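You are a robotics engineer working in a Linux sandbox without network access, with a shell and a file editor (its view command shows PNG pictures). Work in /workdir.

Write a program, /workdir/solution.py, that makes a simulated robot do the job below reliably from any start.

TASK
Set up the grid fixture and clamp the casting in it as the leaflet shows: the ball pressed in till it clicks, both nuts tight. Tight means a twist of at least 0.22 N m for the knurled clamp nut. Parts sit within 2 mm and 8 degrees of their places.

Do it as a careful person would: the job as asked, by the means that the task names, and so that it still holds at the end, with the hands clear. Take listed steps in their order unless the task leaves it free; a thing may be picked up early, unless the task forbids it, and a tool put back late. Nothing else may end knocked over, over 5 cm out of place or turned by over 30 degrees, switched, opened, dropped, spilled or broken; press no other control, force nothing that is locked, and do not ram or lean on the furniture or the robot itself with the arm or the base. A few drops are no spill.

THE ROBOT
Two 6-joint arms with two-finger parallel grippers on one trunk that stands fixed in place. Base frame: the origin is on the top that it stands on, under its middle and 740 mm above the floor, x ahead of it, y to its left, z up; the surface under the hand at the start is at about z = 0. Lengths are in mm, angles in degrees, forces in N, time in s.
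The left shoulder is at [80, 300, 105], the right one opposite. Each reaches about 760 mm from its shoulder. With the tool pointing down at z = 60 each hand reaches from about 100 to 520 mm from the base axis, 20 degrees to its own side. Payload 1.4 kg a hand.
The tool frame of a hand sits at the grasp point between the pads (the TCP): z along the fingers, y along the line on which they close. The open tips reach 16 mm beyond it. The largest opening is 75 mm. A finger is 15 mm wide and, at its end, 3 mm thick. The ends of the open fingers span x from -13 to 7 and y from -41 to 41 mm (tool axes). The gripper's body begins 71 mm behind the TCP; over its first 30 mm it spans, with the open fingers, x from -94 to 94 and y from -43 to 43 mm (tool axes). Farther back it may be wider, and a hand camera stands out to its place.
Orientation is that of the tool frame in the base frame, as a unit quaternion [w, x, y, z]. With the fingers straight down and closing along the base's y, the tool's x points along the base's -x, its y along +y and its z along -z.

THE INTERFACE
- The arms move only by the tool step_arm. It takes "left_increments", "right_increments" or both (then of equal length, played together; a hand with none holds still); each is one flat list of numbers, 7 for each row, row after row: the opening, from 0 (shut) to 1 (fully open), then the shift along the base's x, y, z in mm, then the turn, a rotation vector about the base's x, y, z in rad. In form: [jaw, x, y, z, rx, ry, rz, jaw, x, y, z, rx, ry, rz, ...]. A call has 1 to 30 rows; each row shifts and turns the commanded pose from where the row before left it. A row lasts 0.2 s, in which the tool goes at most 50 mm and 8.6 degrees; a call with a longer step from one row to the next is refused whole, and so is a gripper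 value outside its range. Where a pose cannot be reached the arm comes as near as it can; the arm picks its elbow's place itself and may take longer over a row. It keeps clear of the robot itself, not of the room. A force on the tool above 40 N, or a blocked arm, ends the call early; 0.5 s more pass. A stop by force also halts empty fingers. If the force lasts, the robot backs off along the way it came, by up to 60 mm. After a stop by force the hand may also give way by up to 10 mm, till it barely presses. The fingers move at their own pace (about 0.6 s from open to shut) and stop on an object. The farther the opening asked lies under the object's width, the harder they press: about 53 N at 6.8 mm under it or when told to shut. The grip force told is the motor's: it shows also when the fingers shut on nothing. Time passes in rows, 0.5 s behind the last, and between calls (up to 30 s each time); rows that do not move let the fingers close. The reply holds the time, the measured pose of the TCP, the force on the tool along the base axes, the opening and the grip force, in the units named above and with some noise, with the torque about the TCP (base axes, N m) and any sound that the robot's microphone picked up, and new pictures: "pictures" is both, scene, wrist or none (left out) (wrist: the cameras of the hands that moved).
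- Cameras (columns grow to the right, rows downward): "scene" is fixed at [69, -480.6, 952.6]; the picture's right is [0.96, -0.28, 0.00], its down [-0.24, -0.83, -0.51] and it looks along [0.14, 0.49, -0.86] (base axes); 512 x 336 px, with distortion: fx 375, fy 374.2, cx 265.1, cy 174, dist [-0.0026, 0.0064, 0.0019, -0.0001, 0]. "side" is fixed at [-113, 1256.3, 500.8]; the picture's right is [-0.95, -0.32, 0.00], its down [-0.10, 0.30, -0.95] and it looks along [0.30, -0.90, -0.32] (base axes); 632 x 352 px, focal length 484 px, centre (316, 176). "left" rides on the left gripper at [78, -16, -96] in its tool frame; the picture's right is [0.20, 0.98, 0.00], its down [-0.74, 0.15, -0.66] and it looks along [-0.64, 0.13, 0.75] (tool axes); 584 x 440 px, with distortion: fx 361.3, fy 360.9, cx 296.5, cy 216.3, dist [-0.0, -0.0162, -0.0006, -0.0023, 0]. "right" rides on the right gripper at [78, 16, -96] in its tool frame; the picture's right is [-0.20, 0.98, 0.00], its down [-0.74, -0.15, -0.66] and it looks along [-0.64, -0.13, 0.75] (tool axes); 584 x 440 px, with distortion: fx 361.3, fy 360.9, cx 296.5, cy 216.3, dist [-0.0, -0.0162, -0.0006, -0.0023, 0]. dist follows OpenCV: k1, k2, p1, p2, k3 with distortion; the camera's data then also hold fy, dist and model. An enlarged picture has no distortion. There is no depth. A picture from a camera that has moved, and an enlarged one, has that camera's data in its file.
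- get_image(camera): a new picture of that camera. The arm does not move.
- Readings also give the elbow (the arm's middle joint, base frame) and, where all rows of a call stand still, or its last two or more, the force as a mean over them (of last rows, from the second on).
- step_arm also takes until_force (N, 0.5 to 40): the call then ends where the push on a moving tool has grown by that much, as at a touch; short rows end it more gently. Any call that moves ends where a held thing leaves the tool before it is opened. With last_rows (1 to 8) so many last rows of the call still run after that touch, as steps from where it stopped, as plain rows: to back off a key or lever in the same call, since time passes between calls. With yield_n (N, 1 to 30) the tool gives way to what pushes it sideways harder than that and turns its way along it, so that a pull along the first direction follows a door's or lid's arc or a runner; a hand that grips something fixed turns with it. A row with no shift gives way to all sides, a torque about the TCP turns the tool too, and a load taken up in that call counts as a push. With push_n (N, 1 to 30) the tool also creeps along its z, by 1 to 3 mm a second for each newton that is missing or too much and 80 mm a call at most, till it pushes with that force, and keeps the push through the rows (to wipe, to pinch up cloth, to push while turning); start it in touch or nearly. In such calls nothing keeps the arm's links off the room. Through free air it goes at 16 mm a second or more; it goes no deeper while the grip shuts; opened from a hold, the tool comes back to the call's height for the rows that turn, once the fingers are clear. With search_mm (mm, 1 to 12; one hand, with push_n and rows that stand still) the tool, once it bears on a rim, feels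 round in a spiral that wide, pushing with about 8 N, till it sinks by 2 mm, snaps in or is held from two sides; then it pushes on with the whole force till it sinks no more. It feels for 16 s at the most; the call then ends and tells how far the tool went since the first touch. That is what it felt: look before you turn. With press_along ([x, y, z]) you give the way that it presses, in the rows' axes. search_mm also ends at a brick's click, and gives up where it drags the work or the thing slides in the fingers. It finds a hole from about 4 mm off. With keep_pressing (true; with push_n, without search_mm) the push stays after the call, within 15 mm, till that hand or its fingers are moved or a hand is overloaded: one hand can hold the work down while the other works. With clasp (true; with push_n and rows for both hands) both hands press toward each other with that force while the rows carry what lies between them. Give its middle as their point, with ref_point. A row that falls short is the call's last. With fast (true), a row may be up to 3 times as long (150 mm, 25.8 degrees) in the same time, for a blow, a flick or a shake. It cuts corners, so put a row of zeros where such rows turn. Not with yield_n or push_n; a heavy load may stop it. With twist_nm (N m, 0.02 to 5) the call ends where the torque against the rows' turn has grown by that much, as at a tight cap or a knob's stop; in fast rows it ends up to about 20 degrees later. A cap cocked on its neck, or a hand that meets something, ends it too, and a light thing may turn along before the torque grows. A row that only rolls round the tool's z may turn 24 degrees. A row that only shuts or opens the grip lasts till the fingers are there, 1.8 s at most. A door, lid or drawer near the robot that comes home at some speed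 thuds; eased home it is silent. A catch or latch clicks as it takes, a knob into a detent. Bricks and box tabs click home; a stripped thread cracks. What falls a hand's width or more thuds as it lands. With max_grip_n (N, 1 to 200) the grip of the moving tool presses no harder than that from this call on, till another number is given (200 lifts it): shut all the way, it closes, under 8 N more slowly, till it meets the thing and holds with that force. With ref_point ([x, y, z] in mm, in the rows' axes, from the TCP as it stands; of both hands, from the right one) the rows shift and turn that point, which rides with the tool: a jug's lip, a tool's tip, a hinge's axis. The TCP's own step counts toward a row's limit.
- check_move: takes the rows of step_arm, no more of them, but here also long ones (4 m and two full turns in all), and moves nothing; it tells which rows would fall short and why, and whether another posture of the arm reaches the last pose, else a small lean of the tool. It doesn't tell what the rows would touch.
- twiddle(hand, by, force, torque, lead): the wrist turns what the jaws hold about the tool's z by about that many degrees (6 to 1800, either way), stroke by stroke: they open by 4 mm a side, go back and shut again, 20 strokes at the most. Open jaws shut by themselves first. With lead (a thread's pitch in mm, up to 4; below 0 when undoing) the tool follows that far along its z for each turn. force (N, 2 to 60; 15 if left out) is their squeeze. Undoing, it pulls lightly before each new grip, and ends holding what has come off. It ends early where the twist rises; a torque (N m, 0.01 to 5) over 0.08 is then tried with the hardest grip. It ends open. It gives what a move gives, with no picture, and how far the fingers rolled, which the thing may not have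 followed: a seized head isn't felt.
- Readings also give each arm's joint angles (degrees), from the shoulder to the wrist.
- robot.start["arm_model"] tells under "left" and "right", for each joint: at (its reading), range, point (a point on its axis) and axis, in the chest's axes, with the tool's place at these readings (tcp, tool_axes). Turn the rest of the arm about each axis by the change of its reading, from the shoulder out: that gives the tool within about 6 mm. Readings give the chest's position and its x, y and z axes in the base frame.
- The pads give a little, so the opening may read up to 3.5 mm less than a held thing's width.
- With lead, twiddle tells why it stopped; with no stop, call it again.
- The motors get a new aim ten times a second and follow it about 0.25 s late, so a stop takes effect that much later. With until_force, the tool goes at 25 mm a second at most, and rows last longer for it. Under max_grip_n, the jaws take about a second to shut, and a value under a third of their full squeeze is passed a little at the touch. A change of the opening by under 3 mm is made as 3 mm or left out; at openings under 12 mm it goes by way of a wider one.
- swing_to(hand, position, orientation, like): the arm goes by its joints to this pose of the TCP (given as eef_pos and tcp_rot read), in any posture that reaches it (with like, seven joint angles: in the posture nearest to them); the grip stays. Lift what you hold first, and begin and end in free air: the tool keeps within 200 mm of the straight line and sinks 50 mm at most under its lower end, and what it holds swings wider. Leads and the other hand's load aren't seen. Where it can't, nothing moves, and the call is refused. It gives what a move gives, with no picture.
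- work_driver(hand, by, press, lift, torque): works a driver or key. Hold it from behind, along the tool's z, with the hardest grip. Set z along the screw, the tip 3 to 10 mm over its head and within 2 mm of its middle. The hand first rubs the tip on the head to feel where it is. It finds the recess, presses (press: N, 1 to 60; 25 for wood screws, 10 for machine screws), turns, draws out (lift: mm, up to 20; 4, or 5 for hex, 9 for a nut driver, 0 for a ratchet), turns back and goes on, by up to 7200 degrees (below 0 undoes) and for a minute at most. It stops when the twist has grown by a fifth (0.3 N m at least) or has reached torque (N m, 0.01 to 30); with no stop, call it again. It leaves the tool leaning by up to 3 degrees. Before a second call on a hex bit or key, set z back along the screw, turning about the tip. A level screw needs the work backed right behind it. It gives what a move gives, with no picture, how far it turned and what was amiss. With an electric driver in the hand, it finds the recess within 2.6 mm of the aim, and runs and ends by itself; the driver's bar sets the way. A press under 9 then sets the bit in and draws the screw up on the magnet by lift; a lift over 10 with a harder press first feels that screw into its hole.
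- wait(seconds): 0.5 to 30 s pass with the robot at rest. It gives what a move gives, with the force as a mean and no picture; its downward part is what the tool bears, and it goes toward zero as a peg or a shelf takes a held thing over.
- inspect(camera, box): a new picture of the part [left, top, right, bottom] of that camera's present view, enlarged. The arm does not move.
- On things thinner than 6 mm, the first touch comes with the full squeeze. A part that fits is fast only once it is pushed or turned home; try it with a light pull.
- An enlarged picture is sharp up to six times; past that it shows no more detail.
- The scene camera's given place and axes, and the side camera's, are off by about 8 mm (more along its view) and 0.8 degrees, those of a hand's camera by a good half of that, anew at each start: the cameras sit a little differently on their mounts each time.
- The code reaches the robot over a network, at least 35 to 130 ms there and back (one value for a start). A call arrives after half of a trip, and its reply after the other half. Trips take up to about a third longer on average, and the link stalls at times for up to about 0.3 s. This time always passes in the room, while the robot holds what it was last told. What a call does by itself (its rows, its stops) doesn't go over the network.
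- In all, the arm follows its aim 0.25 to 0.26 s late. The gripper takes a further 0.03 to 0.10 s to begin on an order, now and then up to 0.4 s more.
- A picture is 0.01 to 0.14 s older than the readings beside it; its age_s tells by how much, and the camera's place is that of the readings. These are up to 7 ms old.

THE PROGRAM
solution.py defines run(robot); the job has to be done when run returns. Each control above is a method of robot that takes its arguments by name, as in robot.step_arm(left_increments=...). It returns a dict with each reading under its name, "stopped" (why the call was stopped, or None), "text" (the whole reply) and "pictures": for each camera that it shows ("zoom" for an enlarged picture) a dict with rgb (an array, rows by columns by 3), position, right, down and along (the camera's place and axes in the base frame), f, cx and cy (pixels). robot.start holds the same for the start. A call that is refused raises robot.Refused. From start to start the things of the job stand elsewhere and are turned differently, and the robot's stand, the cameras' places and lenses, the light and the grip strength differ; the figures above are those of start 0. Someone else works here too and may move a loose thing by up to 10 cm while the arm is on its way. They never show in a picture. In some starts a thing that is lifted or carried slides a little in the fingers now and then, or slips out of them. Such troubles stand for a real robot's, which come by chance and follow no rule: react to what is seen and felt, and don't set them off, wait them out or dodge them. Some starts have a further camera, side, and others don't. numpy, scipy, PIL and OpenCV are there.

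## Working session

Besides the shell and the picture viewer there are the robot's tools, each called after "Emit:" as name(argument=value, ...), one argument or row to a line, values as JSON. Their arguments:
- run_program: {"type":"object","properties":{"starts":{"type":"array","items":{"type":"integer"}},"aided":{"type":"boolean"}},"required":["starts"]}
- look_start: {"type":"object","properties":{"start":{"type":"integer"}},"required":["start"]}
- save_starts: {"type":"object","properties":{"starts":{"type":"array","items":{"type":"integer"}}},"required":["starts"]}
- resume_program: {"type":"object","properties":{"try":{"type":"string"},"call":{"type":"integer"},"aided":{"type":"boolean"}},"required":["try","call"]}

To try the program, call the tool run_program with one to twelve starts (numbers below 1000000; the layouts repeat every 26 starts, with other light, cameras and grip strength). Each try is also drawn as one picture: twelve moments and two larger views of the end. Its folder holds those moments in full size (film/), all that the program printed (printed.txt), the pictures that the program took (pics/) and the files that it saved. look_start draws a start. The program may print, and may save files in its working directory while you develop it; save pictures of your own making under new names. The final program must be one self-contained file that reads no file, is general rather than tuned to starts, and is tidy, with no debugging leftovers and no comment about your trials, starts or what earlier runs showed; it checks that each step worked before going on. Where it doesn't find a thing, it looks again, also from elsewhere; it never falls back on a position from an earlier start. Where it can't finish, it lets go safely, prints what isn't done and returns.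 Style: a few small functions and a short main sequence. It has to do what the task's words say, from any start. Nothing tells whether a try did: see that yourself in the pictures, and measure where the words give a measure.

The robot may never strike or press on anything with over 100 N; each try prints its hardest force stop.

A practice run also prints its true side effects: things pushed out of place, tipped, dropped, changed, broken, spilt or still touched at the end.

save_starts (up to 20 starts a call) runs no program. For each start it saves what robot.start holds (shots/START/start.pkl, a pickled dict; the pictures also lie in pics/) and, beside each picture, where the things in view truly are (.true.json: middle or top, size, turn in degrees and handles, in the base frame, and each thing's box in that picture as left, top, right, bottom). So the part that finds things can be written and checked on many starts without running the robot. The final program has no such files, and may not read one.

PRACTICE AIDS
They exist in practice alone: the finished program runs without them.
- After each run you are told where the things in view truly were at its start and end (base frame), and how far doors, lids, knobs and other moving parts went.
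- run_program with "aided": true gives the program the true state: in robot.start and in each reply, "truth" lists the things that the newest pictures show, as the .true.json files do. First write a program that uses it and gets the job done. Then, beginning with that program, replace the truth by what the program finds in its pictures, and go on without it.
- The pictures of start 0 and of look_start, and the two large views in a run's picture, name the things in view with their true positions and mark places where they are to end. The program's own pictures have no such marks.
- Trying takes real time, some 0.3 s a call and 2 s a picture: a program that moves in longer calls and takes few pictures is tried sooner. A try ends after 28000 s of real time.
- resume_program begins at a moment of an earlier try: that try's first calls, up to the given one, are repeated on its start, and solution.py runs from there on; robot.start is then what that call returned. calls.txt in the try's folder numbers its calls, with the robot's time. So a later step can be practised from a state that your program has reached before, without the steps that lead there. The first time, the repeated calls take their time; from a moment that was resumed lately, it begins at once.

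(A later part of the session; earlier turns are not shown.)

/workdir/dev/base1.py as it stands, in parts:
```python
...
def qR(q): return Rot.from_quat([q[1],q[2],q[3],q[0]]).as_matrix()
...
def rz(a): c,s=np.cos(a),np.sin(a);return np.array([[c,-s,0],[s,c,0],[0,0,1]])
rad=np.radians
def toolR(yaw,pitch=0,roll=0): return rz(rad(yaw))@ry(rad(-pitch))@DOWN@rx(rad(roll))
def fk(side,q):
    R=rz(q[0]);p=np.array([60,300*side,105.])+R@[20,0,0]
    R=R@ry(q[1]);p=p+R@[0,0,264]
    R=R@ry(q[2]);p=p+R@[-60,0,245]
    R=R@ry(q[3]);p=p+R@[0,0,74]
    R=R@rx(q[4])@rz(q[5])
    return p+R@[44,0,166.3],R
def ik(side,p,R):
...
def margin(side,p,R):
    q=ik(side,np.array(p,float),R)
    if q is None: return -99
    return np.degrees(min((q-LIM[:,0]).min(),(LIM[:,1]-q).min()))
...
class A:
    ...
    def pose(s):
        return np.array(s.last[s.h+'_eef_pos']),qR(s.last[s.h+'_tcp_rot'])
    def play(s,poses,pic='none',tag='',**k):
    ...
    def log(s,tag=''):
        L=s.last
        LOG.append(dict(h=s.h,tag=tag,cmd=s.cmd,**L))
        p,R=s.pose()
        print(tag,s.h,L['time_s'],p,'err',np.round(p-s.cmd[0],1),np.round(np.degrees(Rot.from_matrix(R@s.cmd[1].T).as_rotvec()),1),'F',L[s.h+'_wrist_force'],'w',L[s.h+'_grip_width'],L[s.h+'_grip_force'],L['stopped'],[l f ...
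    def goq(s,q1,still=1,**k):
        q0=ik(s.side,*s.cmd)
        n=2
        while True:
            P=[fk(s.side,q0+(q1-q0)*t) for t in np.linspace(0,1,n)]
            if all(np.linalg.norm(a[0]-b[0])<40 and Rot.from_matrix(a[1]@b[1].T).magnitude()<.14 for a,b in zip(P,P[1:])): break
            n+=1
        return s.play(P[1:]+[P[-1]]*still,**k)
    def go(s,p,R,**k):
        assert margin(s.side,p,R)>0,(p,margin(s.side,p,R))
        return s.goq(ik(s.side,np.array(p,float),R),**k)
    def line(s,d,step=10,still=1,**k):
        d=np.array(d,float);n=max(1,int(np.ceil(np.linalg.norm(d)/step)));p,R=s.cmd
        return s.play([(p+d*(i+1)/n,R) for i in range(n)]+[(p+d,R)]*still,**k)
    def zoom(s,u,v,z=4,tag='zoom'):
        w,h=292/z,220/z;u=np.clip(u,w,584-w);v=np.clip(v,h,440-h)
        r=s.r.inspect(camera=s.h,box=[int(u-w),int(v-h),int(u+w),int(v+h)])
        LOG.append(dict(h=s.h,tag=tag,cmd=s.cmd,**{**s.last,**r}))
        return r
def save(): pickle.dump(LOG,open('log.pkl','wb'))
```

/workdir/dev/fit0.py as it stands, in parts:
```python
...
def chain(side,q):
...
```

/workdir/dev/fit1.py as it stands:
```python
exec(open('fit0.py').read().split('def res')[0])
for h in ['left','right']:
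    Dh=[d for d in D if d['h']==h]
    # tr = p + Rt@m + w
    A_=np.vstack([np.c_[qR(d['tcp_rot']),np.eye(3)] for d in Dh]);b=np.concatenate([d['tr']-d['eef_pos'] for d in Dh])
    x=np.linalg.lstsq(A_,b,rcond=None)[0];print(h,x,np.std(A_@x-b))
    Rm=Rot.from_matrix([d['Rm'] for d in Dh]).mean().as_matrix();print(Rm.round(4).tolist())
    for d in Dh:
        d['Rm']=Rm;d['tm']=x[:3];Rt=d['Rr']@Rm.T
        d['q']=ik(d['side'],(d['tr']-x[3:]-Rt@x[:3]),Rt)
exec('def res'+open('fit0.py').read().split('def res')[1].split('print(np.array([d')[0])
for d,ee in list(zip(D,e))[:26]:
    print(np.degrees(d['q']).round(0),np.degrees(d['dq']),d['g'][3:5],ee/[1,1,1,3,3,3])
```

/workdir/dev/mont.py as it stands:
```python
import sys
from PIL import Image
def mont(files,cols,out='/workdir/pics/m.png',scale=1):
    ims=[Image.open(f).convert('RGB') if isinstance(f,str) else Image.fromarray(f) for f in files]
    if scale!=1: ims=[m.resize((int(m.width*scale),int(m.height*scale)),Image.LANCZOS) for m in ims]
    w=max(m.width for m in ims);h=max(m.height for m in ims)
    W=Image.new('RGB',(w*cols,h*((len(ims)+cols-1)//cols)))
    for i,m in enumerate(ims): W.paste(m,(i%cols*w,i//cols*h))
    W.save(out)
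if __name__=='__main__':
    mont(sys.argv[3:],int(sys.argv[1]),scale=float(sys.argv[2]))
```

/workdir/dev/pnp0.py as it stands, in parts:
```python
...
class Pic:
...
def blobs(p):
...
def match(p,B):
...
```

```bash
cd /workdir/dev; cat > fit2.py <<'E'
exec(open('fit1.py').read().split("exec('def res")[0])
from scipy.linalg import block_diag
def skew(v): return np.array([[0,-v[2],v[1]],[v[2],0,-v[0]],[-v[1],v[0],0]])
def feats(d,Rs,ts):
    # effect on seen plate pose (ts, rot) of each parameter
    A,P,p,R=chain(d['side'],d['q'])
    tw=lambda a,c:np.r_[np.cross(a,ts-c),a*57.3*3]/57.3
    Jq=np.array([tw(a,c) for a,c in zip(A,P)]).T
    tc=p+R@d['tm']
    F={'off':(Jq,3),'mount_t':(np.vstack([R,0*R]),4),'mount_r':(np.array([tw(a,tc) for a in R.T]).T,.5),
       'grav':(Jq*d['g'],1),'lash_g':(Jq*np.tanh(d['g']/.1),1),'lash_d':(Jq*np.tanh(d['dq']/.002),1),'lin_d':(Jq*d['dq']*57.3,1),
       'scale':(Jq*(d['q']-rad([0,15,95,70,0,0])),2),'sin':(Jq*np.sin(d['q']),2),'cos':(Jq*np.cos(d['q']),2),'sin2':(Jq*np.sin(2*d['q']),1),'cos2':(Jq*np.cos(2*d['q']),1),
       'base_t':(np.vstack([np.eye(3),0*R]),2),'base_r':(np.array([tw(a,P[0]) for a in np.eye(3)]).T,1),
       'link':(np.hstack([np.vstack([np.c_[A[i],np.cross(A[i],P[i+1]-P[i])/np.linalg.norm(P[i+1]-P[i]),(P[i+1]-P[i])/np.linalg.norm(P[i+1]-P[i])],np.zeros((3,3))]) for i in (1,2,3)]),1),
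       'skew':(np.array([tw(np.cross(A[i],A[j])/np.linalg.norm(np.cross(A[i],A[j])),P[j]) for i,j in((0,1),(3,4),(4,5))]+[tw(b,P[i+1]) for i in (1,2) for b in (np.array([0,0,1.]),np.cross(A[i],[0,0,1]))]).T,1),
       'pitch':(np.r_[ts-tc,0,0,0][:,None]/100,2)}
    return F
def fit(names,h,show=False):
    X=[];Y=[]
    for d in D:
        if d['h']!=h: continue
        p,R=fk(d['side'],d['q']+Q0[h]);Rs=R@d['Rm']@d['R'].T;ts=p+R@d['tm']-Rs@d['t']
        F=feats(d,Rs,ts);X.append(np.hstack([F[n][0] for n in names]+[-np.eye(6)[:,[0,1,2,5]]]));Y.append(-np.r_[ts-[363,70,21],3*57.3*Rot.from_matrix(Rs@rz(rad(89))).as_rotvec()])
    pri=np.concatenate([[F[n][1]]*F[n][0].shape[1] for n in names]+[[100]*4])
    X=np.vstack(X);Y=np.concatenate(Y);x=np.linalg.solve(X.T@X/.3**2+np.diag(pri**-2.),X.T@Y/.3**2);e=(X@x-Y).reshape(-1,6)
    print(h,names[3:],np.sqrt((e**2).mean(0))/[1,1,1,3,3,3],round(np.sqrt((e**2).mean()),3))
    if show:
        i=0
        for n in names: k=F[n][0].shape[1];print('    ',n,x[i:i+k]);i+=k
        print(x[i:])
    return x
Q0={'left':np.zeros(6),'right':np.zeros(6)}
b=['off','mount_t','mount_r']
for h in Q0:
    Q0[h]=Q0[h]+rad(fit(b,h)[:6])
    for ex in [['grav'],['lash_g'],['lash_d'],['lin_d'],['scale'],['sin','cos'],['sin2','cos2'],['base_r'],['link'],['skew'],['pitch']]: fit(b+ex,h)
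    fit(b+['lash_d','base_r'],h,1)
    fit(b+['lash_d','base_r','grav','scale','pitch'],h,1)
E
python3 fit2.py ../runs/005_start0 | tail -n +7
```

```text
left [] [0.76 0.85 1.28 0.27 0.3  0.16] 0.878
left ['grav'] [0.72 0.87 1.09 0.27 0.23 0.16] 0.795
left ['lash_g'] [0.6  0.93 1.21 0.28 0.22 0.16] 0.822
left ['lash_d'] [0.81 0.66 1.17 0.29 0.26 0.11] 0.809
left ['lin_d'] [0.85 0.65 1.18 0.29 0.27 0.11] 0.819
left ['scale'] [0.76 0.73 1.18 0.28 0.2  0.14] 0.796
left ['sin', 'cos'] [0.65 0.76 1.06 0.25 0.19 0.15] 0.736
left ['sin2', 'cos2'] [0.65 0.8  1.06 0.25 0.2  0.16] 0.745
left ['base_r'] [0.63 0.71 0.52 0.12 0.1  0.15] 0.512
left ['link'] [0.66 0.62 1.1  0.25 0.24 0.16] 0.747
left ['skew'] [0.76 0.77 1.33 0.26 0.25 0.13] 0.848
left ['pitch'] [0.93 0.87 1.24 0.29 0.27 0.16] 0.896
left ['lash_d', 'base_r'] [0.44 0.32 0.39 0.1  0.09 0.06] 0.326
     off [-3.15  0.83  0.05 -0.3   0.71 -0.63]
     mount_t [-0.34  1.69 -6.02]
     mount_r [-0.47 -0.28 -0.07]
     lash_d [-0.17 -0.06 -0.09 -0.12 -0.04  0.02]
     base_r [ 0.52 -1.12 -0.35]
[21.58 33.58  1.31 18.9 ]
left ['lash_d', 'base_r', 'grav', 'scale', 'pitch'] [0.31 0.29 0.34 0.09 0.07 0.05] 0.273
     off [-4.35 -0.69 -0.35 -0.16  0.68 -0.62]
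     mount_t [-0.01  1.54 -4.84]
     mount_r [-0.48 -0.29 -0.07]
     lash_d [-0.16 -0.05 -0.05 -0.06 -0.05 -0.02]
     base_r [ 0.41 -1.2  -0.48]
     grav [ 0.    0.26  0.02  0.51  0.33 -0.  ]
     scale [ 0.02 -1.32  0.4   0.28 -0.08  0.02]
     pitch [0.34]
[18.19 25.54  0.3  14.85]
right [] [0.65 0.73 0.54 0.12 0.13 0.16] 0.543
right ['grav'] [0.71 0.92 0.48 0.12 0.15 0.16] 0.601
right ['lash_g'] [0.71 0.97 0.51 0.13 0.15 0.17] 0.618
right ['lash_d'] [0.52 0.54 0.48 0.12 0.13 0.08] 0.435
right ['lin_d'] [0.6  0.58 0.5  0.12 0.13 0.08] 0.468
right ['scale'] [0.71 0.75 0.48 0.11 0.15 0.16] 0.556
right ['sin', 'cos'] [0.73 0.72 0.45 0.1  0.14 0.17] 0.547
right ['sin2', 'cos2'] [0.73 0.73 0.44 0.1  0.14 0.18] 0.555
right ['base_r'] [0.64 0.88 0.28 0.11 0.09 0.17] 0.532
right ['link'] [0.64 0.76 0.56 0.14 0.13 0.17] 0.557
right ['skew'] [0.63 0.84 0.6  0.14 0.13 0.16] 0.582
right ['pitch'] [0.73 0.82 0.55 0.14 0.14 0.17] 0.594
right ['lash_d', 'base_r'] [0.4  0.38 0.2  0.07 0.08 0.09] 0.292
     off [ 1.9   0.25 -0.02 -0.03 -0.28  0.56]
     mount_t [-1.44 -0.9   1.22]
     mount_r [-0.08  0.4   0.04]
     lash_d [-0.16 -0.03 -0.04 -0.05 -0.1  -0.04]
     base_r [-0.22 -0.59  0.21]
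[ 21.01 -15.59  -0.99 -11.11]
right ['lash_d', 'base_r', 'grav', 'scale', 'pitch'] [0.37 0.36 0.21 0.05 0.08 0.07] 0.268
     off [ 2.23  1.03 -0.67 -0.25 -0.29  0.57]
     mount_t [-2.05 -1.09  2.8 ]
     mount_r [-0.1   0.36  0.04]
     lash_d [-0.16 -0.02 -0.04 -0.04 -0.1  -0.04]
     base_r [ 0.08 -0.85  0.25]
     grav [ 0.   -0.1   0.21 -0.09  0.58  0.  ]
     scale [-0.07  0.4  -0.59 -0.47 -0.16 -0.04]
     pitch [-0.59]
[ 18.01 -14.92  -1.38 -10.23]
```

```bash
cd /workdir; cat dev/base1.py - > solution.py <<'E'
def proj(d,P):
    c=np.array([d['right'],d['down'],d['along']])@(np.array(P)-d['position']);return c[0]/c[2]*d['f']+d['cx'],c[1]/c[2]*d['f']+d['cy']
def run(robot):
    L=A(robot,'left');R=A(robot,'right')
    CAM=np.array([78,0,-96.])
    def view(arm,P,yaw,pitch,dist,z,tag):
        Rt=toolR(yaw,pitch);look=Rt@np.array([-.36,0,.93])
        p=np.array(P)-look*dist-Rt@CAM
        if margin(arm.side,p,Rt)<2: print('no',tag,p);return
        q=ik(arm.side,*arm.cmd)
        if arm.cmd[0][2]<100: arm.line([0,0,100-arm.cmd[0][2]],step=30,still=0)
        if p[2]<100: arm.go([p[0],p[1],100],Rt)
        r=arm.go(p,Rt,pic='wrist',tag='v_'+tag)
        arm.zoom(*proj(r['pictures'][arm.h],P),z=z,tag='z_'+tag)
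    view(L,[415,449,14],20,45,200,3,'pad')
    view(L,[428,298,22],-10,45,200,3,'post')
    view(L,[473,181,21],-20,45,200,3,'pin')
    view(L,[514,18,9],-75,20,200,3,'ball')
    view(L,[363,160,45],-20,45,220,2.5,'stud')
    view(L,[363,100,20],-60,0,200,2.5,'plate')
    L.go([396,295,125],toolR(0))
    view(R,[482,-339,10],0,50,200,3,'nut')
    view(R,[482,-339,10],0,5,200,3,'nut')
    view(R,[490,-173,13],14,40,230,1.5,'cast')
    view(R,[490,-173,13],14,5,230,1.5,'cast')
    view(R,[189,-10,6],60,35,200,2,'strap')
    view(R,[189,-10,6],60,-10,200,2,'strap')
    save()
E
```

```text
(no output)
```

Emit:
run_program(
  starts=[0],
)

```text
start 0: the program ran to its end; ended at 30 s after 28 calls; force stops 0; side effects: none; picture: runs/006_start0/film.png
truly, at the start (base frame, mm): yellow rest pad middle [415.0, 449.0, 14.0], turned -64.0 degrees; yellow rest pad middle [190.0, 254.0, 14.0], turned -18.0 degrees; yellow rest pad middle [154.0, 162.0, 14.0], turned 31.0 degrees; blue locating pin middle [473.0, 181.0, 21.0], turned 113.0 degrees; blue locating pin middle [255.0, 358.0, 21.0], turned 153.0 degrees; red heel post middle [428.0, 298.0, 22.0], turned -160.0 degrees; red heel post middle [166.0, 434.0, 22.0], turned -19.0 degrees; bearing cover casting middle [490.0, -173.0, 13.0], turned 104.0 degrees; black strap clamp middle [194.0, -298.0, 6.0], turned -164.0 degrees; black strap clamp middle [189.0, -10.0, 6.0], turned 139.0 degrees; green tooling ball middle [514.0, 18.0, 9.0], turned 165.0 degrees; knurled clamp nut middle [359.0, -123.0, 10.0], turned 37.0 degrees; knurled clamp nut middle [482.0, -339.0, 10.0], turned -157.0 degrees; locator block middle [330.0, 360.0, 9.0], turned -90.0 degrees; fixture leaflet middle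 [662.0, 151.0, 133.0], turned -89.0 degrees
truly, at the end (base frame, mm): yellow rest pad middle [415.0, 449.0, 14.0], turned -64.0 degrees; yellow rest pad middle [190.0, 254.0, 14.0], turned -18.0 degrees; yellow rest pad middle [154.0, 162.0, 14.0], turned 31.0 degrees; blue locating pin middle [473.0, 181.0, 21.0], turned 113.0 degrees; blue locating pin middle [255.0, 358.0, 21.0], turned 153.0 degrees; red heel post middle [428.0, 298.0, 22.0], turned -160.0 degrees; red heel post middle [166.0, 434.0, 22.0], turned -19.0 degrees; bearing cover casting middle [490.0, -173.0, 13.0], turned 104.0 degrees; black strap clamp middle [194.0, -298.0, 6.0], turned -164.0 degrees; black strap clamp middle [189.0, -10.0, 6.0], turned 139.0 degrees; green tooling ball middle [514.0, 18.0, 9.0], turned 165.0 degrees; knurled clamp nut middle [359.0, -123.0, 10.0], turned 37.0 degrees; knurled clamp nut middle [482.0, -339.0, 10.0], turned -157.0 degrees; locator block middle [330.0, 360.0, 9.0], turned -90.0 degrees; fixture leaflet middle [662.0, 151.0, 133.0], turned -89.0 degrees
 left 2.2 [360.3 428.  100.5] err [ 1.1 -0.7  0.5] [0.1 0.6 0.2] F [2.2, -0.2, 1.5] w 75.0 0.0 None []
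v_pad left 3.2 [360.4 428.6  86.9] err [ 1.2 -0.1  5. ] [ 0.5 -0.3 -0. ] F [0.1, -1.5, 1.6] w 75.0 0.1 None []
 left 4.1 [357.1 427.1  92. ] err [-2.1 -1.6 -8. ] [-0.1  1.1  0.1] F [0.7, -1.3, -3.3] w 75.0 0.1 None []
 left 5.7 [374.4 310.9 102.3] err [4.9 2.6 2.3] [ 0.  -0.6  0.8] F [1.7, 0.9, 1.2] w 75.0 0.1 None []
v_post left 6.7 [370.2 310.5  92.4] err [0.7 2.2 2.5] [-0.1  0.2  0.8] F [1.2, 1.1, 1.2] w 75.0 0.1 None []
 left 7.6 [367.3 310.1  92.8] err [-2.2  1.8 -7.2] [-0.1  1.2  0.7] F [-0.6, -0.3, -3.5] w 75.0 0.1 None []
 left 9.2 [411.4 202.6  97.2] err [-5.8  1.3 -2.8] [-0.1  0.7 -0.3] F [-1.6, 0.4, -1.0] w 75.0 0.0 None []
v_pin left 10.2 [418.2 200.7  95.1] err [ 1.  -0.6  6.2] [-0.4 -0.7 -0.3] F [1.3, 0.7, 2.0] w 75.0 0.1 None []
no ball [507.49234266  42.28690783  95.62445673]
 left 11.1 [414.6 202.   94.3] err [-2.6  0.7 -5.7] [-0.2  0.6 -0.3] F [-0.6, 1.5, -2.0] w 75.0 0.1 None []
v_stud left 12.9 [294.4 184.7 125.7] err [ 4.4 -1.9  4.8] [-0.6 -0.7 -0.3] F [1.4, 0.4, 1.9] w 75.0 0.0 None []
v_plate left 15.4 [366.9  97.7 111.2] err [0.9 2.9 1.2] [ 0.2 -0.6  0.7] F [-3.0, 2.4, -2.7] w 75.0 0.0 None []
 left 17.9 [398.7 296.  120.6] err [ 2.7  1.  -4.4] [ 0.5  0.2 -0.5] F [4.3, -0.7, 0.9] w 75.0 0.0 None []
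 right 20.1 [ 418.3 -339.2   99.7] err [ 1.4 -0.2 -0.3] [ 0.1  0.3 -0.5] F [2.5, 0.4, 0.8] w 75.0 0.2 None []
v_nut right 21.1 [ 418.2 -339.2   77.7] err [ 1.3 -0.2  5.3] [-0.1 -0.6 -0.6] F [0.2, 0.2, 2.2] w 75.0 0.1 None []
 right 22.0 [ 414.  -339.    91.8] err [-2.9 -0.  -8.2] [ 0.1  1.  -0.6] F [0.3, 0.4, -2.9] w 75.0 0.0 None []
v_nut right 24.0 [ 480.3 -339.5  103.8] err [ 0.2 -0.5  3.6] [ 0.5 -0.5  0. ] F [-7.5, -0.6, -2.2] w 75.0 0.0 None []
v_cast right 25.9 [ 413.8 -191.4   99.4] err [ 0.9  0.8 -0.8] [0.2 0.3 0.8] F [3.8, 0.4, 1.8] w 75.0 0.0 None []
no cast [ 475.38987241 -176.64271393  130.03300734]
 right 28.6 [167.6 -46.  102.3] err [2.  4.4 2.3] [ 0.7 -0.1  0.7] F [0.6, 1.3, -0.1] w 75.0 0.0 None []
v_strap right 29.6 [164.7 -50.3  84.9] err [-0.9  0.1  1.7] [-0.1  0.5  0.5] F [1.0, 1.1, 1.4] w 75.0 0.2 None []
no strap [199.76859125   8.65174718  93.59080871]
```

```bash
cd /workdir; d=$(ls -d runs/* | tail -1); grep ^no $d/printed.txt; python3 dev/mont.py 4 0.8 $(ls $d/pics/0*_zoom.png | head -24)
```

```text
no ball [507.49234266  42.28690783  95.62445673]
no cast [ 475.38987241 -176.64271393  130.03300734]
no strap [199.76859125   8.65174718  93.59080871]
```

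View /workdir/pics/m.png

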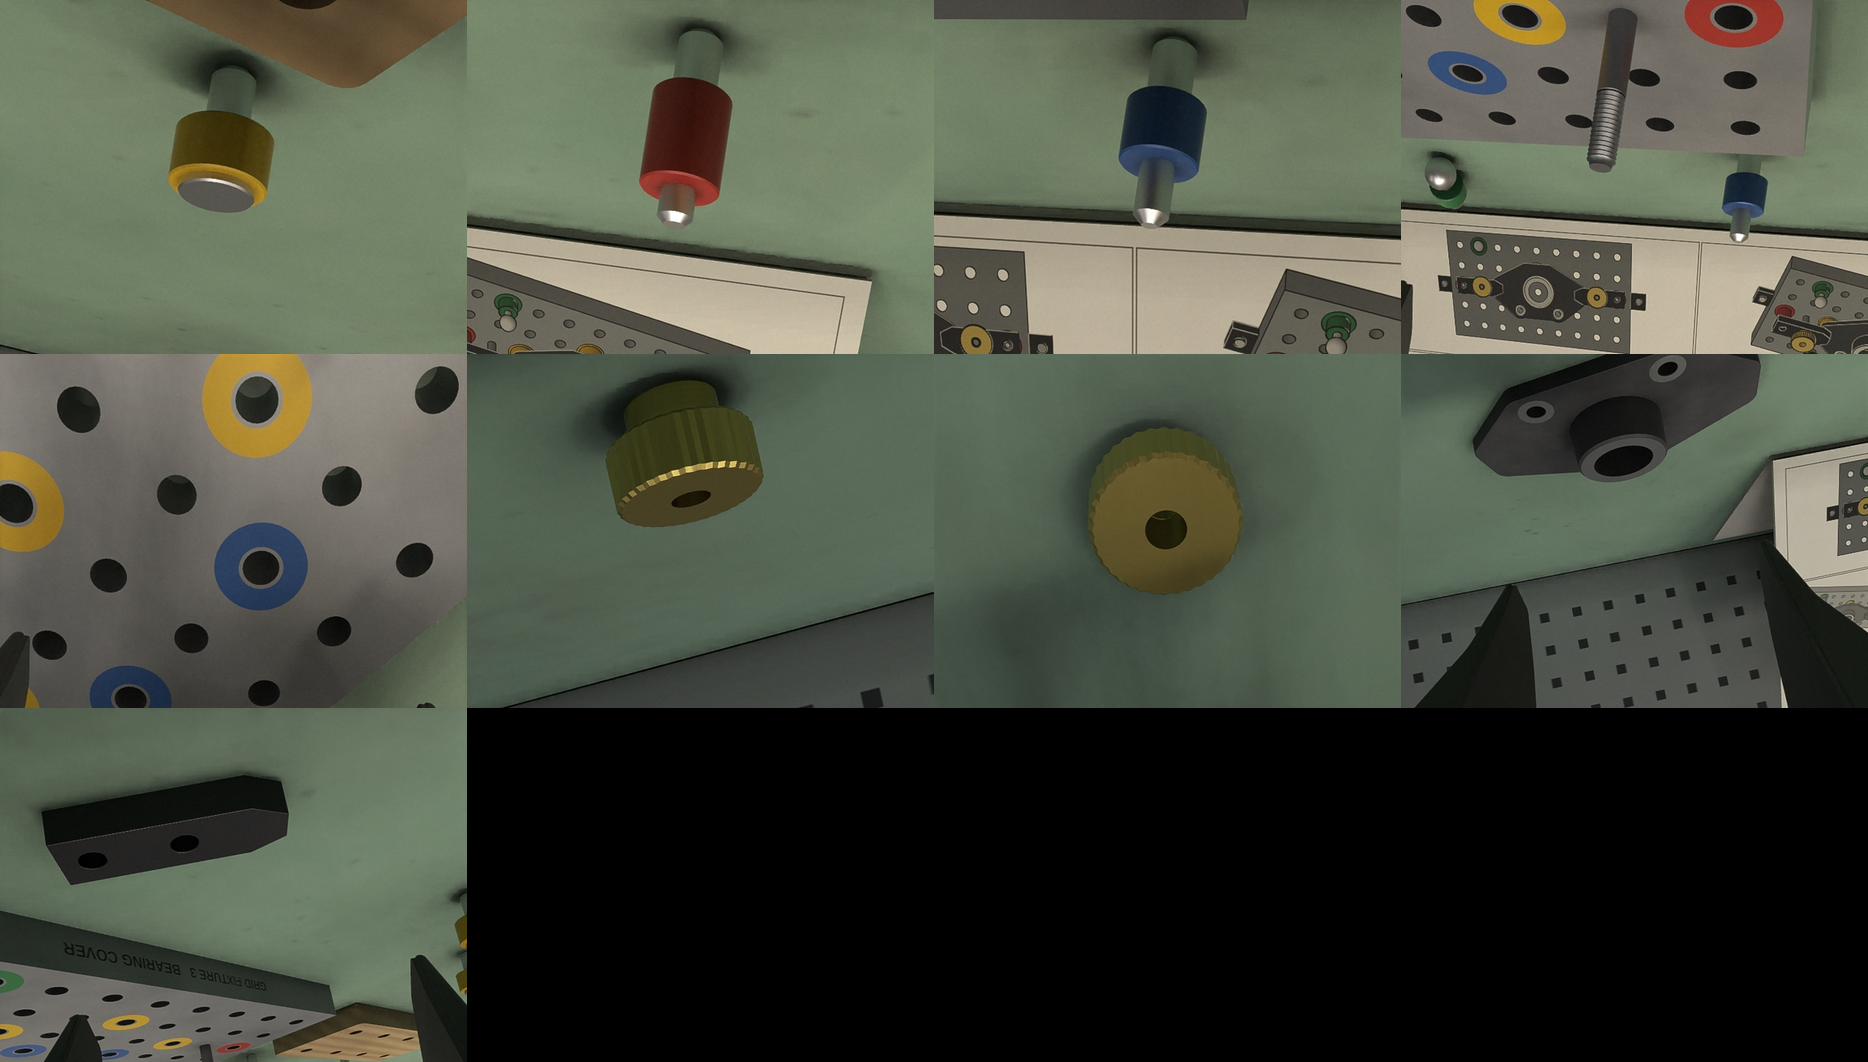

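```bash
cd /workdir; cat dev/base1.py - > solution.py <<'E'
np.set_printoptions(precision=2,suppress=True,linewidth=170)
def run(robot):
    L=A(robot,'left')
    L.log=lambda tag='':None
    def q(): return ik(1,*L.pose())
    def setq(qs,**k): L.play([fk(1,a) for a in qs],**k)
    q0=ik(1,np.array([360,120,100.]),toolR(-30,15))
    L.goq(q0);print('lead',np.degrees(q0-q()))
    sg=np.array([1,1,-1,1,1,1])
    for a in list(np.arange(0,1.7,.15))+list(np.arange(1.5,-1.7,-.15))+list(np.arange(-1.5,1.6,.3)):
        setq([q0+rad(a)*sg]);print(round(a,2),np.degrees(q()-q0)*sg,L.last['left_wrist_force'])
    rng=np.random.default_rng(0)
    for rep,amp in [(1,1.5),(1,1.5),(2,1.3),(2,1.3),(2,1.3),(3,1.2),(3,1.2)]:
        L.goq(q0+rng.normal(size=6)*.03)
        L.goq(q0);e0=np.degrees(q()-q0)
        n=29//rep
        setq([q0+rad(amp*(1-.8*i/n))*(-1)**i*sg*[.5,1,1,1,.8,.5] for i in range(n) for _ in range(rep)]+[q0])
        print('dither',rep,e0,np.degrees(q()-q0),L.pose()[0]-L.cmd[0])
    p,R=L.cmd
    L.line([20,20,20])
    L.last=robot.swing_to(hand='left',position=list(p),orientation=list(Rot.from_matrix(R).as_quat()[[3,0,1,2]]));L.cmd=(p,R)
    print(L.last['text'],np.degrees(q()-q0))
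    for a in [2,0,-2,0]:
        setq([q0+rad(a)*sg]*2);print(round(a,2),np.degrees(q()-q0)*sg,L.last['left_wrist_force'])
    # touch the plate
    L.jaw=0
    L.go([325,135,80],toolR(-30,15),still=4)
    L.line([0,0,-60],step=5,until_force=6);print(L.last['text'],L.cmd[0])
    L.cmd=L.pose();q0=q()
    L.line([0,0,30]);q0=ik(1,*L.cmd)
    for a in [2,0,-2,0]:
        setq([q0+rad(a)*sg]*2);print(round(a,2),np.degrees(q()-q0)*sg,L.last['left_wrist_force'])
E
```

```text
(no output)
```

Emit:
run_program(
  starts=[0],
)

```text
start 0: the program ran to its end; ended at 113 s after 80 calls; force stops 0; side effects: none; picture: runs/007_start0/film.png
truly, at the start (base frame, mm): yellow rest pad middle [415.0, 449.0, 14.0], turned -64.0 degrees; yellow rest pad middle [190.0, 254.0, 14.0], turned -18.0 degrees; yellow rest pad middle [154.0, 162.0, 14.0], turned 31.0 degrees; blue locating pin middle [473.0, 181.0, 21.0], turned 113.0 degrees; blue locating pin middle [255.0, 358.0, 21.0], turned 153.0 degrees; red heel post middle [428.0, 298.0, 22.0], turned -160.0 degrees; red heel post middle [166.0, 434.0, 22.0], turned -19.0 degrees; bearing cover casting middle [490.0, -173.0, 13.0], turned 104.0 degrees; black strap clamp middle [194.0, -298.0, 6.0], turned -164.0 degrees; black strap clamp middle [189.0, -10.0, 6.0], turned 139.0 degrees; green tooling ball middle [514.0, 18.0, 9.0], turned 165.0 degrees; knurled clamp nut middle [359.0, -123.0, 10.0], turned 37.0 degrees; knurled clamp nut middle [482.0, -339.0, 10.0], turned -157.0 degrees; locator block middle [330.0, 360.0, 9.0], turned -90.0 degrees; fixture leaflet middle [662.0, 151.0, 133.0], turned -89.0 degrees
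truly, at the end (base frame, mm): yellow rest pad middle [415.0, 449.0, 14.0], turned -64.0 degrees; yellow rest pad middle [190.0, 254.0, 14.0], turned -18.0 degrees; yellow rest pad middle [154.0, 162.0, 14.0], turned 31.0 degrees; blue locating pin middle [473.0, 181.0, 21.0], turned 113.0 degrees; blue locating pin middle [255.0, 358.0, 21.0], turned 153.0 degrees; red heel post middle [428.0, 298.0, 22.0], turned -160.0 degrees; red heel post middle [166.0, 434.0, 22.0], turned -19.0 degrees; bearing cover casting middle [490.0, -173.0, 13.0], turned 104.0 degrees; black strap clamp middle [194.0, -298.0, 6.0], turned -164.0 degrees; black strap clamp middle [189.0, -10.0, 6.0], turned 139.0 degrees; green tooling ball middle [514.0, 18.0, 9.0], turned 165.0 degrees; knurled clamp nut middle [359.0, -123.0, 10.0], turned 37.0 degrees; knurled clamp nut middle [482.0, -339.0, 10.0], turned -157.0 degrees; locator block middle [330.0, 360.0, 9.0], turned -90.0 degrees; fixture leaflet middle [662.0, 151.0, 133.0], turned -89.0 degrees
65 -0.12  0.4 ] [ 0.05  0.15 -0.06 -0.02  0.2   0.19] [ 0.2 -0.3 -0.6]
dither 2 [ 0.41  0.16 -0.69 -0.44 -0.26  0.4 ] [-0.1   0.39 -0.13 -0.04  0.08  0.06] [ 0.2 -1.1 -1.6]
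dither 3 [-0.3   0.45 -0.24  0.12  0.1   0.09] [ 0.06  0.23 -0.2   0.34  0.04  0.19] [-0.3  0.6 -0.5]
dither 3 [-0.27  0.22  0.18  0.62 -0.12  0.59] [-0.08  0.31 -0.13  0.03  0.09  0.08] [ 0.  -0.8 -1.2]
time_s: 99.2
left_eef_pos: [360.5, 120.6, 97.1]
left_tcp_rot: [0.119, 0.259, 0.958, -0.036]
left_wrist_force: [5.0, -2.6, 0.9]
left_wrist_torque: [-0.01, 0.06, -0.03]
left_grip_width: 75.0
left_grip_force: 0.0
left_joint angles: [30.7, 13.5, 0.0, 95.0, 57.2, 89.7, 0.5]
left_elbow: [129.9, 258.1, 361.9]
right_eef_pos: [397.2, -295.0, 128.9]
right_tcp_rot: [-0.012, -0.011, 1.0, 0.008]
right_wrist_force: [0.9, -0.5, 0.1]
right_wrist_torque: [0.0, -0.01, 0.03]
right_grip_width: 75.0
right_grip_force: 0.1
right_joint angles: [0.5, 26.0, 0.0, 71.9, 83.4, 89.2, -0.8]
right_elbow: [196.2, -299.2, 342.0]
chest position: [0.0, -0.0, 105.1]
chest axes: [[1.0, 0.0, 0.0], [0.0, 1.0, 0.0], [0.0, 0.0, 1.0]] [ 0.34  0.74 -0.31  0.29  0.58  0.52]
2 [1.62 1.1  1.24 1.43 1.49 1.56] [-2.8, 0.9, 1.2]
0 [0.38 0.85 0.31 0.21 0.42 0.11] [4.0, -0.3, -0.1]
-2 [-1.75 -1.1  -1.26 -1.3  -1.42 -1.82] [4.6, -3.2, 0.8]
0 [-0.44 -0.97 -0.95 -0.61 -0.39 -0.43] [-2.4, 0.3, -1.6]
time_s: 107.9
left_eef_pos: [325.9, 134.8, 38.3]
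left_tcp_rot: [0.131, 0.258, 0.957, -0.034]
left_wrist_force: [0.9, -0.7, 0.2]
left_wrist_torque: [-0.02, 0.02, -0.04]
left_grip_width: 0.0
left_grip_force: 35.4
left_joint angles: [31.9, 7.4, 0.0, 116.1, 41.0, 90.7, 1.7]
left_elbow: [106.0, 271.0, 367.0]
right_eef_pos: [397.2, -294.9, 128.8]
right_tcp_rot: [-0.012, -0.011, 1.0, 0.008]
right_wrist_force: [-0.2, 0.5, 0.1]
right_wrist_torque: [0.01, 0.01, 0.0]
right_grip_width: 75.0
right_grip_force: 0.0
right_joint angles: [0.5, 26.0, 0.0, 71.9, 83.4, 89.2, -0.7]
right_elbow: [196.2, -299.2, 342.0]
left joints allow a turn about the tool's z of: [120.0, -120.0]
chest position: [0.0, -0.0, 105.1]
chest axes: [[1.0, 0.0, 0.0], [0.0, 1.0, 0.0], [0.0, 0.0, 1.0]]
stopped in row 11 (left hand): the force on the tool changed by as much as was asked; the commanded pose now lies on the row's line, as far along as the tool got [325. 135.  20.]
2 [1.81 1.71 1.57 2.03 1.63 1.43] [-4.6, 2.1, -1.2]
0 [0.48 0.99 0.57 0.94 0.74 0.23] [2.5, -1.6, 0.4]
-2 [-1.56 -1.02 -1.38 -1.12 -1.07 -1.71] [3.8, -2.2, 1.2]
0 [-0.35 -0.31 -0.57  0.11 -0.16 -0.8 ] [-2.2, 1.8, -0.8]
```

```bash
cd /workdir; d=$(ls -d runs/* | tail -1); head -62 $d/printed.txt
```

```text
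lead [ 0.11 -0.79  0.42 -0.26 -0.33 -0.1 ]
0.0 [-0.11  0.79  0.42  0.26  0.33  0.1 ] [3.4, -1.5, 1.2]
0.15 [0.03 0.86 0.48 0.34 0.5  0.22] [1.3, -1.2, -0.8]
0.3 [0.17 0.85 0.49 0.36 0.52 0.25] [1.6, -0.6, 0.9]
0.45 [0.23 0.83 0.46 0.35 0.54 0.31] [1.8, -1.8, 0.9]
0.6 [0.2  0.8  0.39 0.45 0.45 0.29] [-0.2, -1.0, -0.9]
0.75 [0.25 0.83 0.42 0.46 0.45 0.2 ] [0.7, -1.0, -1.0]
0.9 [0.77 0.94 0.61 0.59 0.81 0.56] [0.0, -1.1, -0.5]
1.05 [0.77 0.94 0.61 0.59 0.81 0.56] [-0.9, -0.7, -0.4]
1.2 [0.99 0.87 0.51 0.55 0.86 0.77] [-1.3, -0.1, 0.7]
1.35 [1.16 0.94 0.54 0.83 1.13 1.14] [-2.5, 0.9, -1.1]
1.5 [1.16 0.94 0.56 0.85 1.13 1.14] [-1.8, 1.2, -1.2]
1.65 [1.45 1.   0.64 0.87 1.2  1.42] [-1.4, -0.4, 1.4]
1.5 [1.41 1.   0.68 0.91 1.19 1.38] [-2.0, -0.1, -1.4]
1.35 [1.42 1.01 0.73 0.94 1.19 1.39] [-2.9, 1.1, -1.6]
1.2 [1.3  0.85 0.58 0.84 1.15 1.41] [-2.6, 1.2, -2.1]
1.05 [1.1  0.93 0.67 0.87 0.99 1.24] [-1.5, 0.8, -0.5]
0.9 [1.04 0.88 0.64 0.9  0.98 1.18] [-1.0, 0.4, -0.8]
0.75 [1.07 0.88 0.68 0.8  1.07 1.19] [2.8, -0.7, 0.4]
0.6 [1.06 0.89 0.67 0.78 1.08 1.29] [0.1, -0.8, 0.0]
0.45 [0.78 0.9  0.68 0.78 1.01 1.02] [0.1, 0.7, -0.8]
0.3 [0.59 0.79 0.36 0.27 0.75 0.75] [0.4, 0.7, -1.6]
0.15 [0.46 0.76 0.35 0.28 0.72 0.63] [2.3, -0.3, -0.5]
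0.0 [0.39 0.76 0.42 0.35 0.7  0.56] [0.7, 0.0, -1.8]
-0.15 [0.02 0.74 0.41 0.23 0.19 0.03] [2.2, -1.1, -0.4]
-0.3 [-0.02  0.45  0.03  0.02  0.15 -0.01] [3.0, -1.4, 1.1]
-0.45 [-0.04  0.43 -0.01 -0.02  0.27  0.07] [3.1, -0.5, 0.8]
-0.6 [-0.22  0.37 -0.09 -0.03  0.22 -0.1 ] [2.2, 0.3, 0.0]
-0.75 [-0.51 -0.13 -0.71 -0.62 -0.37 -0.54] [0.0, -0.6, 0.4]
-0.9 [-0.56 -0.2  -0.78 -0.74 -0.39 -0.44] [1.7, -1.6, 1.1]
-1.05 [-0.72 -0.19 -0.71 -0.67 -0.44 -0.6 ] [2.4, -1.1, 0.8]
-1.2 [-0.72 -0.19 -0.73 -0.69 -0.44 -0.6 ] [2.3, 0.3, 0.5]
-1.35 [-0.89 -0.41 -0.8  -0.98 -0.66 -1.1 ] [2.7, -1.1, 0.9]
-1.5 [-1.18 -0.42 -0.82 -1.   -1.06 -1.08] [2.6, -1.5, 0.5]
-1.65 [-1.24 -0.46 -0.8  -0.97 -0.97 -1.15] [2.6, 0.0, 0.5]
-1.5 [-1.21 -0.48 -0.81 -0.95 -0.96 -1.13] [4.0, -2.8, 0.7]
-1.2 [-1.21 -0.48 -1.01 -1.12 -1.07 -1.11] [0.4, -0.9, 0.2]
-0.9 [-1.13 -0.47 -1.   -1.12 -1.05 -1.03] [1.0, -0.6, -0.1]
-0.6 [-0.76 -0.28 -0.74 -0.91 -0.7  -0.96] [-0.2, -0.4, -0.4]
-0.3 [-0.59 -0.29 -0.74 -0.89 -0.65 -0.8 ] [-0.5, 0.7, 0.3]
0.0 [-0.1  -0.32 -0.44 -0.43 -0.21 -0.12] [-1.5, -0.4, -0.6]
0.3 [ 0.16 -0.3  -0.48 -0.4  -0.02 -0.03] [-5.3, 1.7, -2.9]
0.6 [0.45 0.19 0.14 0.22 0.44 0.31] [-4.8, 1.8, -2.3]
0.9 [0.61 0.17 0.17 0.29 0.36 0.37] [-2.5, 0.7, -0.6]
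1.2 [1.04 0.66 0.68 0.71 0.83 0.97] [-3.5, 1.1, -0.5]
1.5 [1.44 1.05 0.99 1.02 1.29 1.53] [-5.0, 1.3, -2.2]
dither 1 [ 0.54  0.74  0.52  0.23 -0.02  0.54] [ 0.1   0.35 -0.12  0.1   0.15  0.12] [ 0.2  0.2 -1.5]
dither 1 [ 0.2   1.04 -0.47 -0.5  -0.15  0.14] [ 0.07  0.19 -0.04 -0.03  0.08  0.1 ] [ 0.4  0.1 -0.9]
dither 2 [-0.3   0.21 -0.58 -0.28 -0.18  0.16] [ 0.12  0.28  0.08 -0.07  0.25  0.01] [-0.1  0.1 -2. ]
dither 2 [ 0.28  1.05  0.05  0.65 -0.12  0.4 ] [ 0.05  0.15 -0.06 -0.02  0.2   0.19] [ 0.2 -0.3 -0.6]
dither 2 [ 0.41  0.16 -0.69 -0.44 -0.26  0.4 ] [-0.1   0.39 -0.13 -0.04  0.08  0.06] [ 0.2 -1.1 -1.6]
dither 3 [-0.3   0.45 -0.24  0.12  0.1   0.09] [ 0.06  0.23 -0.2   0.34  0.04  0.19] [-0.3  0.6 -0.5]
dither 3 [-0.27  0.22  0.18  0.62 -0.12  0.59] [-0.08  0.31 -0.13  0.03  0.09  0.08] [ 0.  -0.8 -1.2]
time_s: 99.2
left_eef_pos: [360.5, 120.6, 97.1]
left_tcp_rot: [0.119, 0.259, 0.958, -0.036]
left_wrist_force: [5.0, -2.6, 0.9]
left_wrist_torque: [-0.01, 0.06, -0.03]
left_grip_width: 75.0
left_grip_force: 0.0
left_joint angles: [30.7, 13.5, 0.0, 95.0, 57.2, 89.7, 0.5]
left_elbow: [129.9, 258.1, 361.9]
```

```bash
mkdir -p /workdir/dev/src; cd /workdir/dev; cat > src/00_head.py <<'E'
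"""Sets up the grid fixture and clamps the casting in it, in the leaflet's order.

The plate's hole grid calibrates both arms. Every part is measured in the hand
camera before it is gripped, again in the fingers, and once more in its place.
Poses are 4 x 4 matrices, lengths mm and angles radians; the table is z = 0.
"""
from dataclasses import dataclass, field

import cv2
import numpy as np
from scipy.spatial.transform import Rotation

DEG = np.pi / 180
X, Y, Z = np.eye(3)


class Trouble(Exception):
    """A step did not work."""


# ---------------------------------------------------------------- geometry

def shift(*offset):
    offset = np.asarray(offset[0] if len(offset) == 1 else offset, float)
    pose = np.tile(np.eye(4), offset.shape[:-1] + (1, 1))
    pose[..., :3, 3] = offset
    return pose


def turn(axis, angle):
    """Rotation about the x (0), y (1) or z (2) axis; takes arrays of angles."""
    pose = np.tile(np.eye(4), np.shape(angle) + (1, 1))
    i, j = (axis + 1) % 3, (axis + 2) % 3
    pose[..., i, i] = pose[..., j, j] = np.cos(angle)
    pose[..., j, i] = np.sin(angle)
    pose[..., i, j] = -np.sin(angle)
    return pose


def motion(twist):
    """Pose from a shift and a rotation vector."""
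    pose = shift(twist[:3])
    pose[:3, :3] = Rotation.from_rotvec(twist[3:]).as_matrix()
    return pose


def difference(pose, origin):
    """The shift and rotation vector, in the outer frame, that lead from origin to pose."""
    rotation = Rotation.from_matrix(pose[:3, :3] @ origin[:3, :3].T)
    return np.r_[pose[:3, 3] - origin[:3, 3], rotation.as_rotvec()]


def nudged(pose, twist):
    """The inverse of difference."""
    return shift(pose[:3, 3]) @ motion(twist) @ shift(-pose[:3, 3]) @ pose


def apply(pose, points):
    return np.asarray(points, float) @ np.swapaxes(pose[..., :3, :3], -1, -2) + (
        pose[..., None, :3, 3] if pose.ndim > 2 else pose[:3, 3])


def unit(vector):
    return vector / (np.linalg.norm(vector, axis=-1, keepdims=True) + 1e-12)


def heading(vector):
    return np.arctan2(vector[1], vector[0])


def wrapped(angle):
    return (angle + np.pi) % (2 * np.pi) - np.pi


inv, norm = np.linalg.inv, np.linalg.norm

E
cat > t1.py <<'E'
from pnp0 import *
from mont import mont
LOGS=pickle.load(open('../runs/006_start0/log.pkl','rb'))
v=[L for L in LOGS if L['tag']=='v_plate'][0];z=[L for L in LOGS if L['tag']=='z_plate'][0]
p=Pic(v['pictures']['left']);m=match(p,blobs(p));zp=Pic(z['pictures']['zoom']);zp.R,zp.t=m[0],m[1]
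print(m[2],z['pictures']['zoom'].keys(),zp.K)
for g in [(0,-1),(1,1),(0,0),(1,0),(-1,0),(-1,1),(0,1),(-2,0)]:
    r=np.arange(3,15,.05);a=np.linspace(0,2*np.pi,60,endpoint=False)
    P=np.stack([g[0]*30+r[:,None]*np.cos(a),g[1]*30+r[:,None]*np.sin(a),0*r[:,None]*a],-1)
    uv=zp.proj(P).astype(np.float32)
    if uv.min()<0 or uv[...,0].max()>584 or uv[...,1].max()>440: continue
    im=cv2.remap(zp.rgb.astype(np.float32),uv[...,0],uv[...,1],cv2.INTER_LINEAR)
    G=np.linalg.norm(np.gradient(im,axis=0),axis=2)
    for lo,hi in [(3,5.6),(5.9,8),(10,14.9)]:
        k=(r>=lo)&(r<hi);e=r[k][cv2.GaussianBlur(G,(1,5),0)[k].argmax(0)]
        x=np.linalg.lstsq(np.c_[a*0+1,np.cos(a),np.sin(a)],e,rcond=None)[0]
        print(g,x.round(2),e.std().round(2),end=' | ')
    print()
ims=[]
for s in [0,1,2,3]:
    st=pickle.load(open(f'../shots/{s}/start.pkl','rb'))
    for h in ['left','right']:
        d=st['pictures'][h];print(s,h,d['rgb'].shape,d['f'],d.get('fy'),d['cx'],d['cy'],d.get('dist'))
        ims.append(d['rgb'])
mont(ims,4,scale=.7)
for s in range(20):
    st=pickle.load(open(f'../shots/{s}/start.pkl','rb'));d=st['pictures']['left'];Rt=qR(st['left_tcp_rot'])
    print(s,d['rgb'].shape,d['f'],d['cx'],d['cy'],d.get('model'),(Rt.T@(d['position']-st['left_eef_pos'])).round(1),(Rt.T@d['along']).round(3),(Rt.T@d['right']).round(2))
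E
python3 t1.py
```

```text
0.08164389350570624 dict_keys(['position', 'right', 'down', 'along', 'f', 'cx', 'cy', 'age_s', 'rgb']) [[899.1   0.  296.8]
 [  0.  899.1 539.4]
 [  0.    0.    1. ]]
(0, 0) [5.08 0.12 0.28] 0.22 | (0, 0) [ 7.02 -0.07  0.22] 0.55 | (0, 0) [12.66  0.18 -0.03] 1.39 | 
(-1, 0) [5.08 0.09 0.25] 0.19 | (-1, 0) [ 6.9  0.1 -0.1] 0.63 | (-1, 0) [12.52  0.41  0.11] 1.33 | 
(-1, 1) [5.07 0.1  0.25] 0.19 | (-1, 1) [6.23 0.13 0.3 ] 0.24 | (-1, 1) [12.97  0.14  0.32] 0.25 | 
(0, 1) [5.07 0.11 0.28] 0.22 | (0, 1) [ 7.1  -0.17 -0.21] 0.71 | (0, 1) [12.51  0.06  0.08] 1.47 | 
0 left (440, 584, 3) 361.3 360.9 296.5 216.3 [-0.     -0.0162 -0.0006 -0.0023  0.    ]
0 right (440, 584, 3) 361.3 360.9 296.5 216.3 [-0.     -0.0162 -0.0006 -0.0023  0.    ]
1 left (440, 584, 3) 361.3 360.9 296.5 216.3 [-0.     -0.0162 -0.0006 -0.0023  0.    ]
1 right (440, 584, 3) 361.3 360.9 296.5 216.3 [-0.     -0.0162 -0.0006 -0.0023  0.    ]
2 left (440, 584, 3) 361.3 360.9 296.5 216.3 [-0.     -0.0162 -0.0006 -0.0023  0.    ]
2 right (440, 584, 3) 361.3 360.9 296.5 216.3 [-0.     -0.0162 -0.0006 -0.0023  0.    ]
3 left (440, 584, 3) 361.3 360.9 296.5 216.3 [-0.     -0.0162 -0.0006 -0.0023  0.    ]
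3 right (440, 584, 3) 361.3 360.9 296.5 216.3 [-0.     -0.0162 -0.0006 -0.0023  0.    ]
0 (440, 584, 3) 361.3 296.5 216.3 radial [ 78.8 -17.  -96.4] [-0.643  0.131  0.754] [0.2  0.98 0.  ]
1 (440, 584, 3) 361.3 296.5 216.3 radial [ 79.3 -16.8 -96.5] [-0.643  0.132  0.754] [0.2  0.98 0.  ]
2 (440, 584, 3) 361.3 296.5 216.3 radial [ 77.8 -17.  -96.8] [-0.643  0.133  0.754] [ 0.2   0.98 -0.  ]
3 (440, 584, 3) 361.3 296.5 216.3 radial [ 79.5 -15.9 -96.6] [-0.644  0.133  0.754] [ 0.2   0.98 -0.  ]
4 (440, 584, 3) 361.3 296.5 216.3 radial [ 77.6 -17.  -96.7] [-0.642  0.13   0.755] [0.2  0.98 0.  ]
5 (440, 584, 3) 361.3 296.5 216.3 radial [ 78.2 -17.1 -96.4] [-0.643  0.134  0.754] [ 0.2   0.98 -0.  ]
6 (440, 584, 3) 361.3 296.5 216.3 radial [ 79.3 -15.3 -96.8] [-0.642  0.135  0.755] [ 0.2   0.98 -0.  ]
7 (440, 584, 3) 361.3 296.5 216.3 radial [ 78.1 -16.7 -95.3] [-0.643  0.135  0.754] [ 0.2   0.98 -0.  ]
8 (440, 584, 3) 361.3 296.5 216.3 radial [ 78.7 -17.1 -96.5] [-0.644  0.132  0.754] [0.2  0.98 0.  ]
9 (440, 584, 3) 361.3 296.5 216.3 radial [ 79.7 -15.8 -96.8] [-0.644  0.132  0.754] [0.2  0.98 0.  ]
10 (440, 584, 3) 361.3 296.5 216.3 radial [ 79.2 -16.  -96.8] [-0.643  0.132  0.755] [0.2  0.98 0.  ]
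11 (440, 584, 3) 361.3 296.5 216.3 radial [ 77.1 -14.8 -96.9] [-0.643  0.133  0.755] [0.2  0.98 0.  ]
12 (440, 584, 3) 361.3 296.5 216.3 radial [ 78.7 -17.2 -96.8] [-0.643  0.133  0.754] [0.2  0.98 0.  ]
13 (440, 584, 3) 361.3 296.5 216.3 radial [ 78.6 -15.  -96.8] [-0.644  0.134  0.753] [0.2  0.98 0.  ]
14 (440, 584, 3) 361.3 296.5 216.3 radial [ 78.2 -17.3 -96.7] [-0.644  0.134  0.753] [ 0.2   0.98 -0.  ]
15 (440, 584, 3) 361.3 296.5 216.3 radial [ 78.7 -16.9 -97.1] [-0.643  0.133  0.754] [0.2  0.98 0.  ]
16 (440, 584, 3) 361.3 296.5 216.3 radial [ 76.9 -16.4 -96.9] [-0.643  0.132  0.754] [0.2  0.98 0.  ]
17 (440, 584, 3) 361.3 296.5 216.3 radial [ 76.9 -16.7 -97. ] [-0.644  0.132  0.754] [0.2  0.98 0.  ]
18 (440, 584, 3) 361.3 296.5 216.3 radial [ 78.2 -17.2 -96.6] [-0.643  0.133  0.754] [0.2  0.98 0.  ]
19 (440, 584, 3) 361.3 296.5 216.3 radial [ 77.6 -15.5 -96.8] [-0.644  0.132  0.753] [0.2  0.98 0.  ]
```

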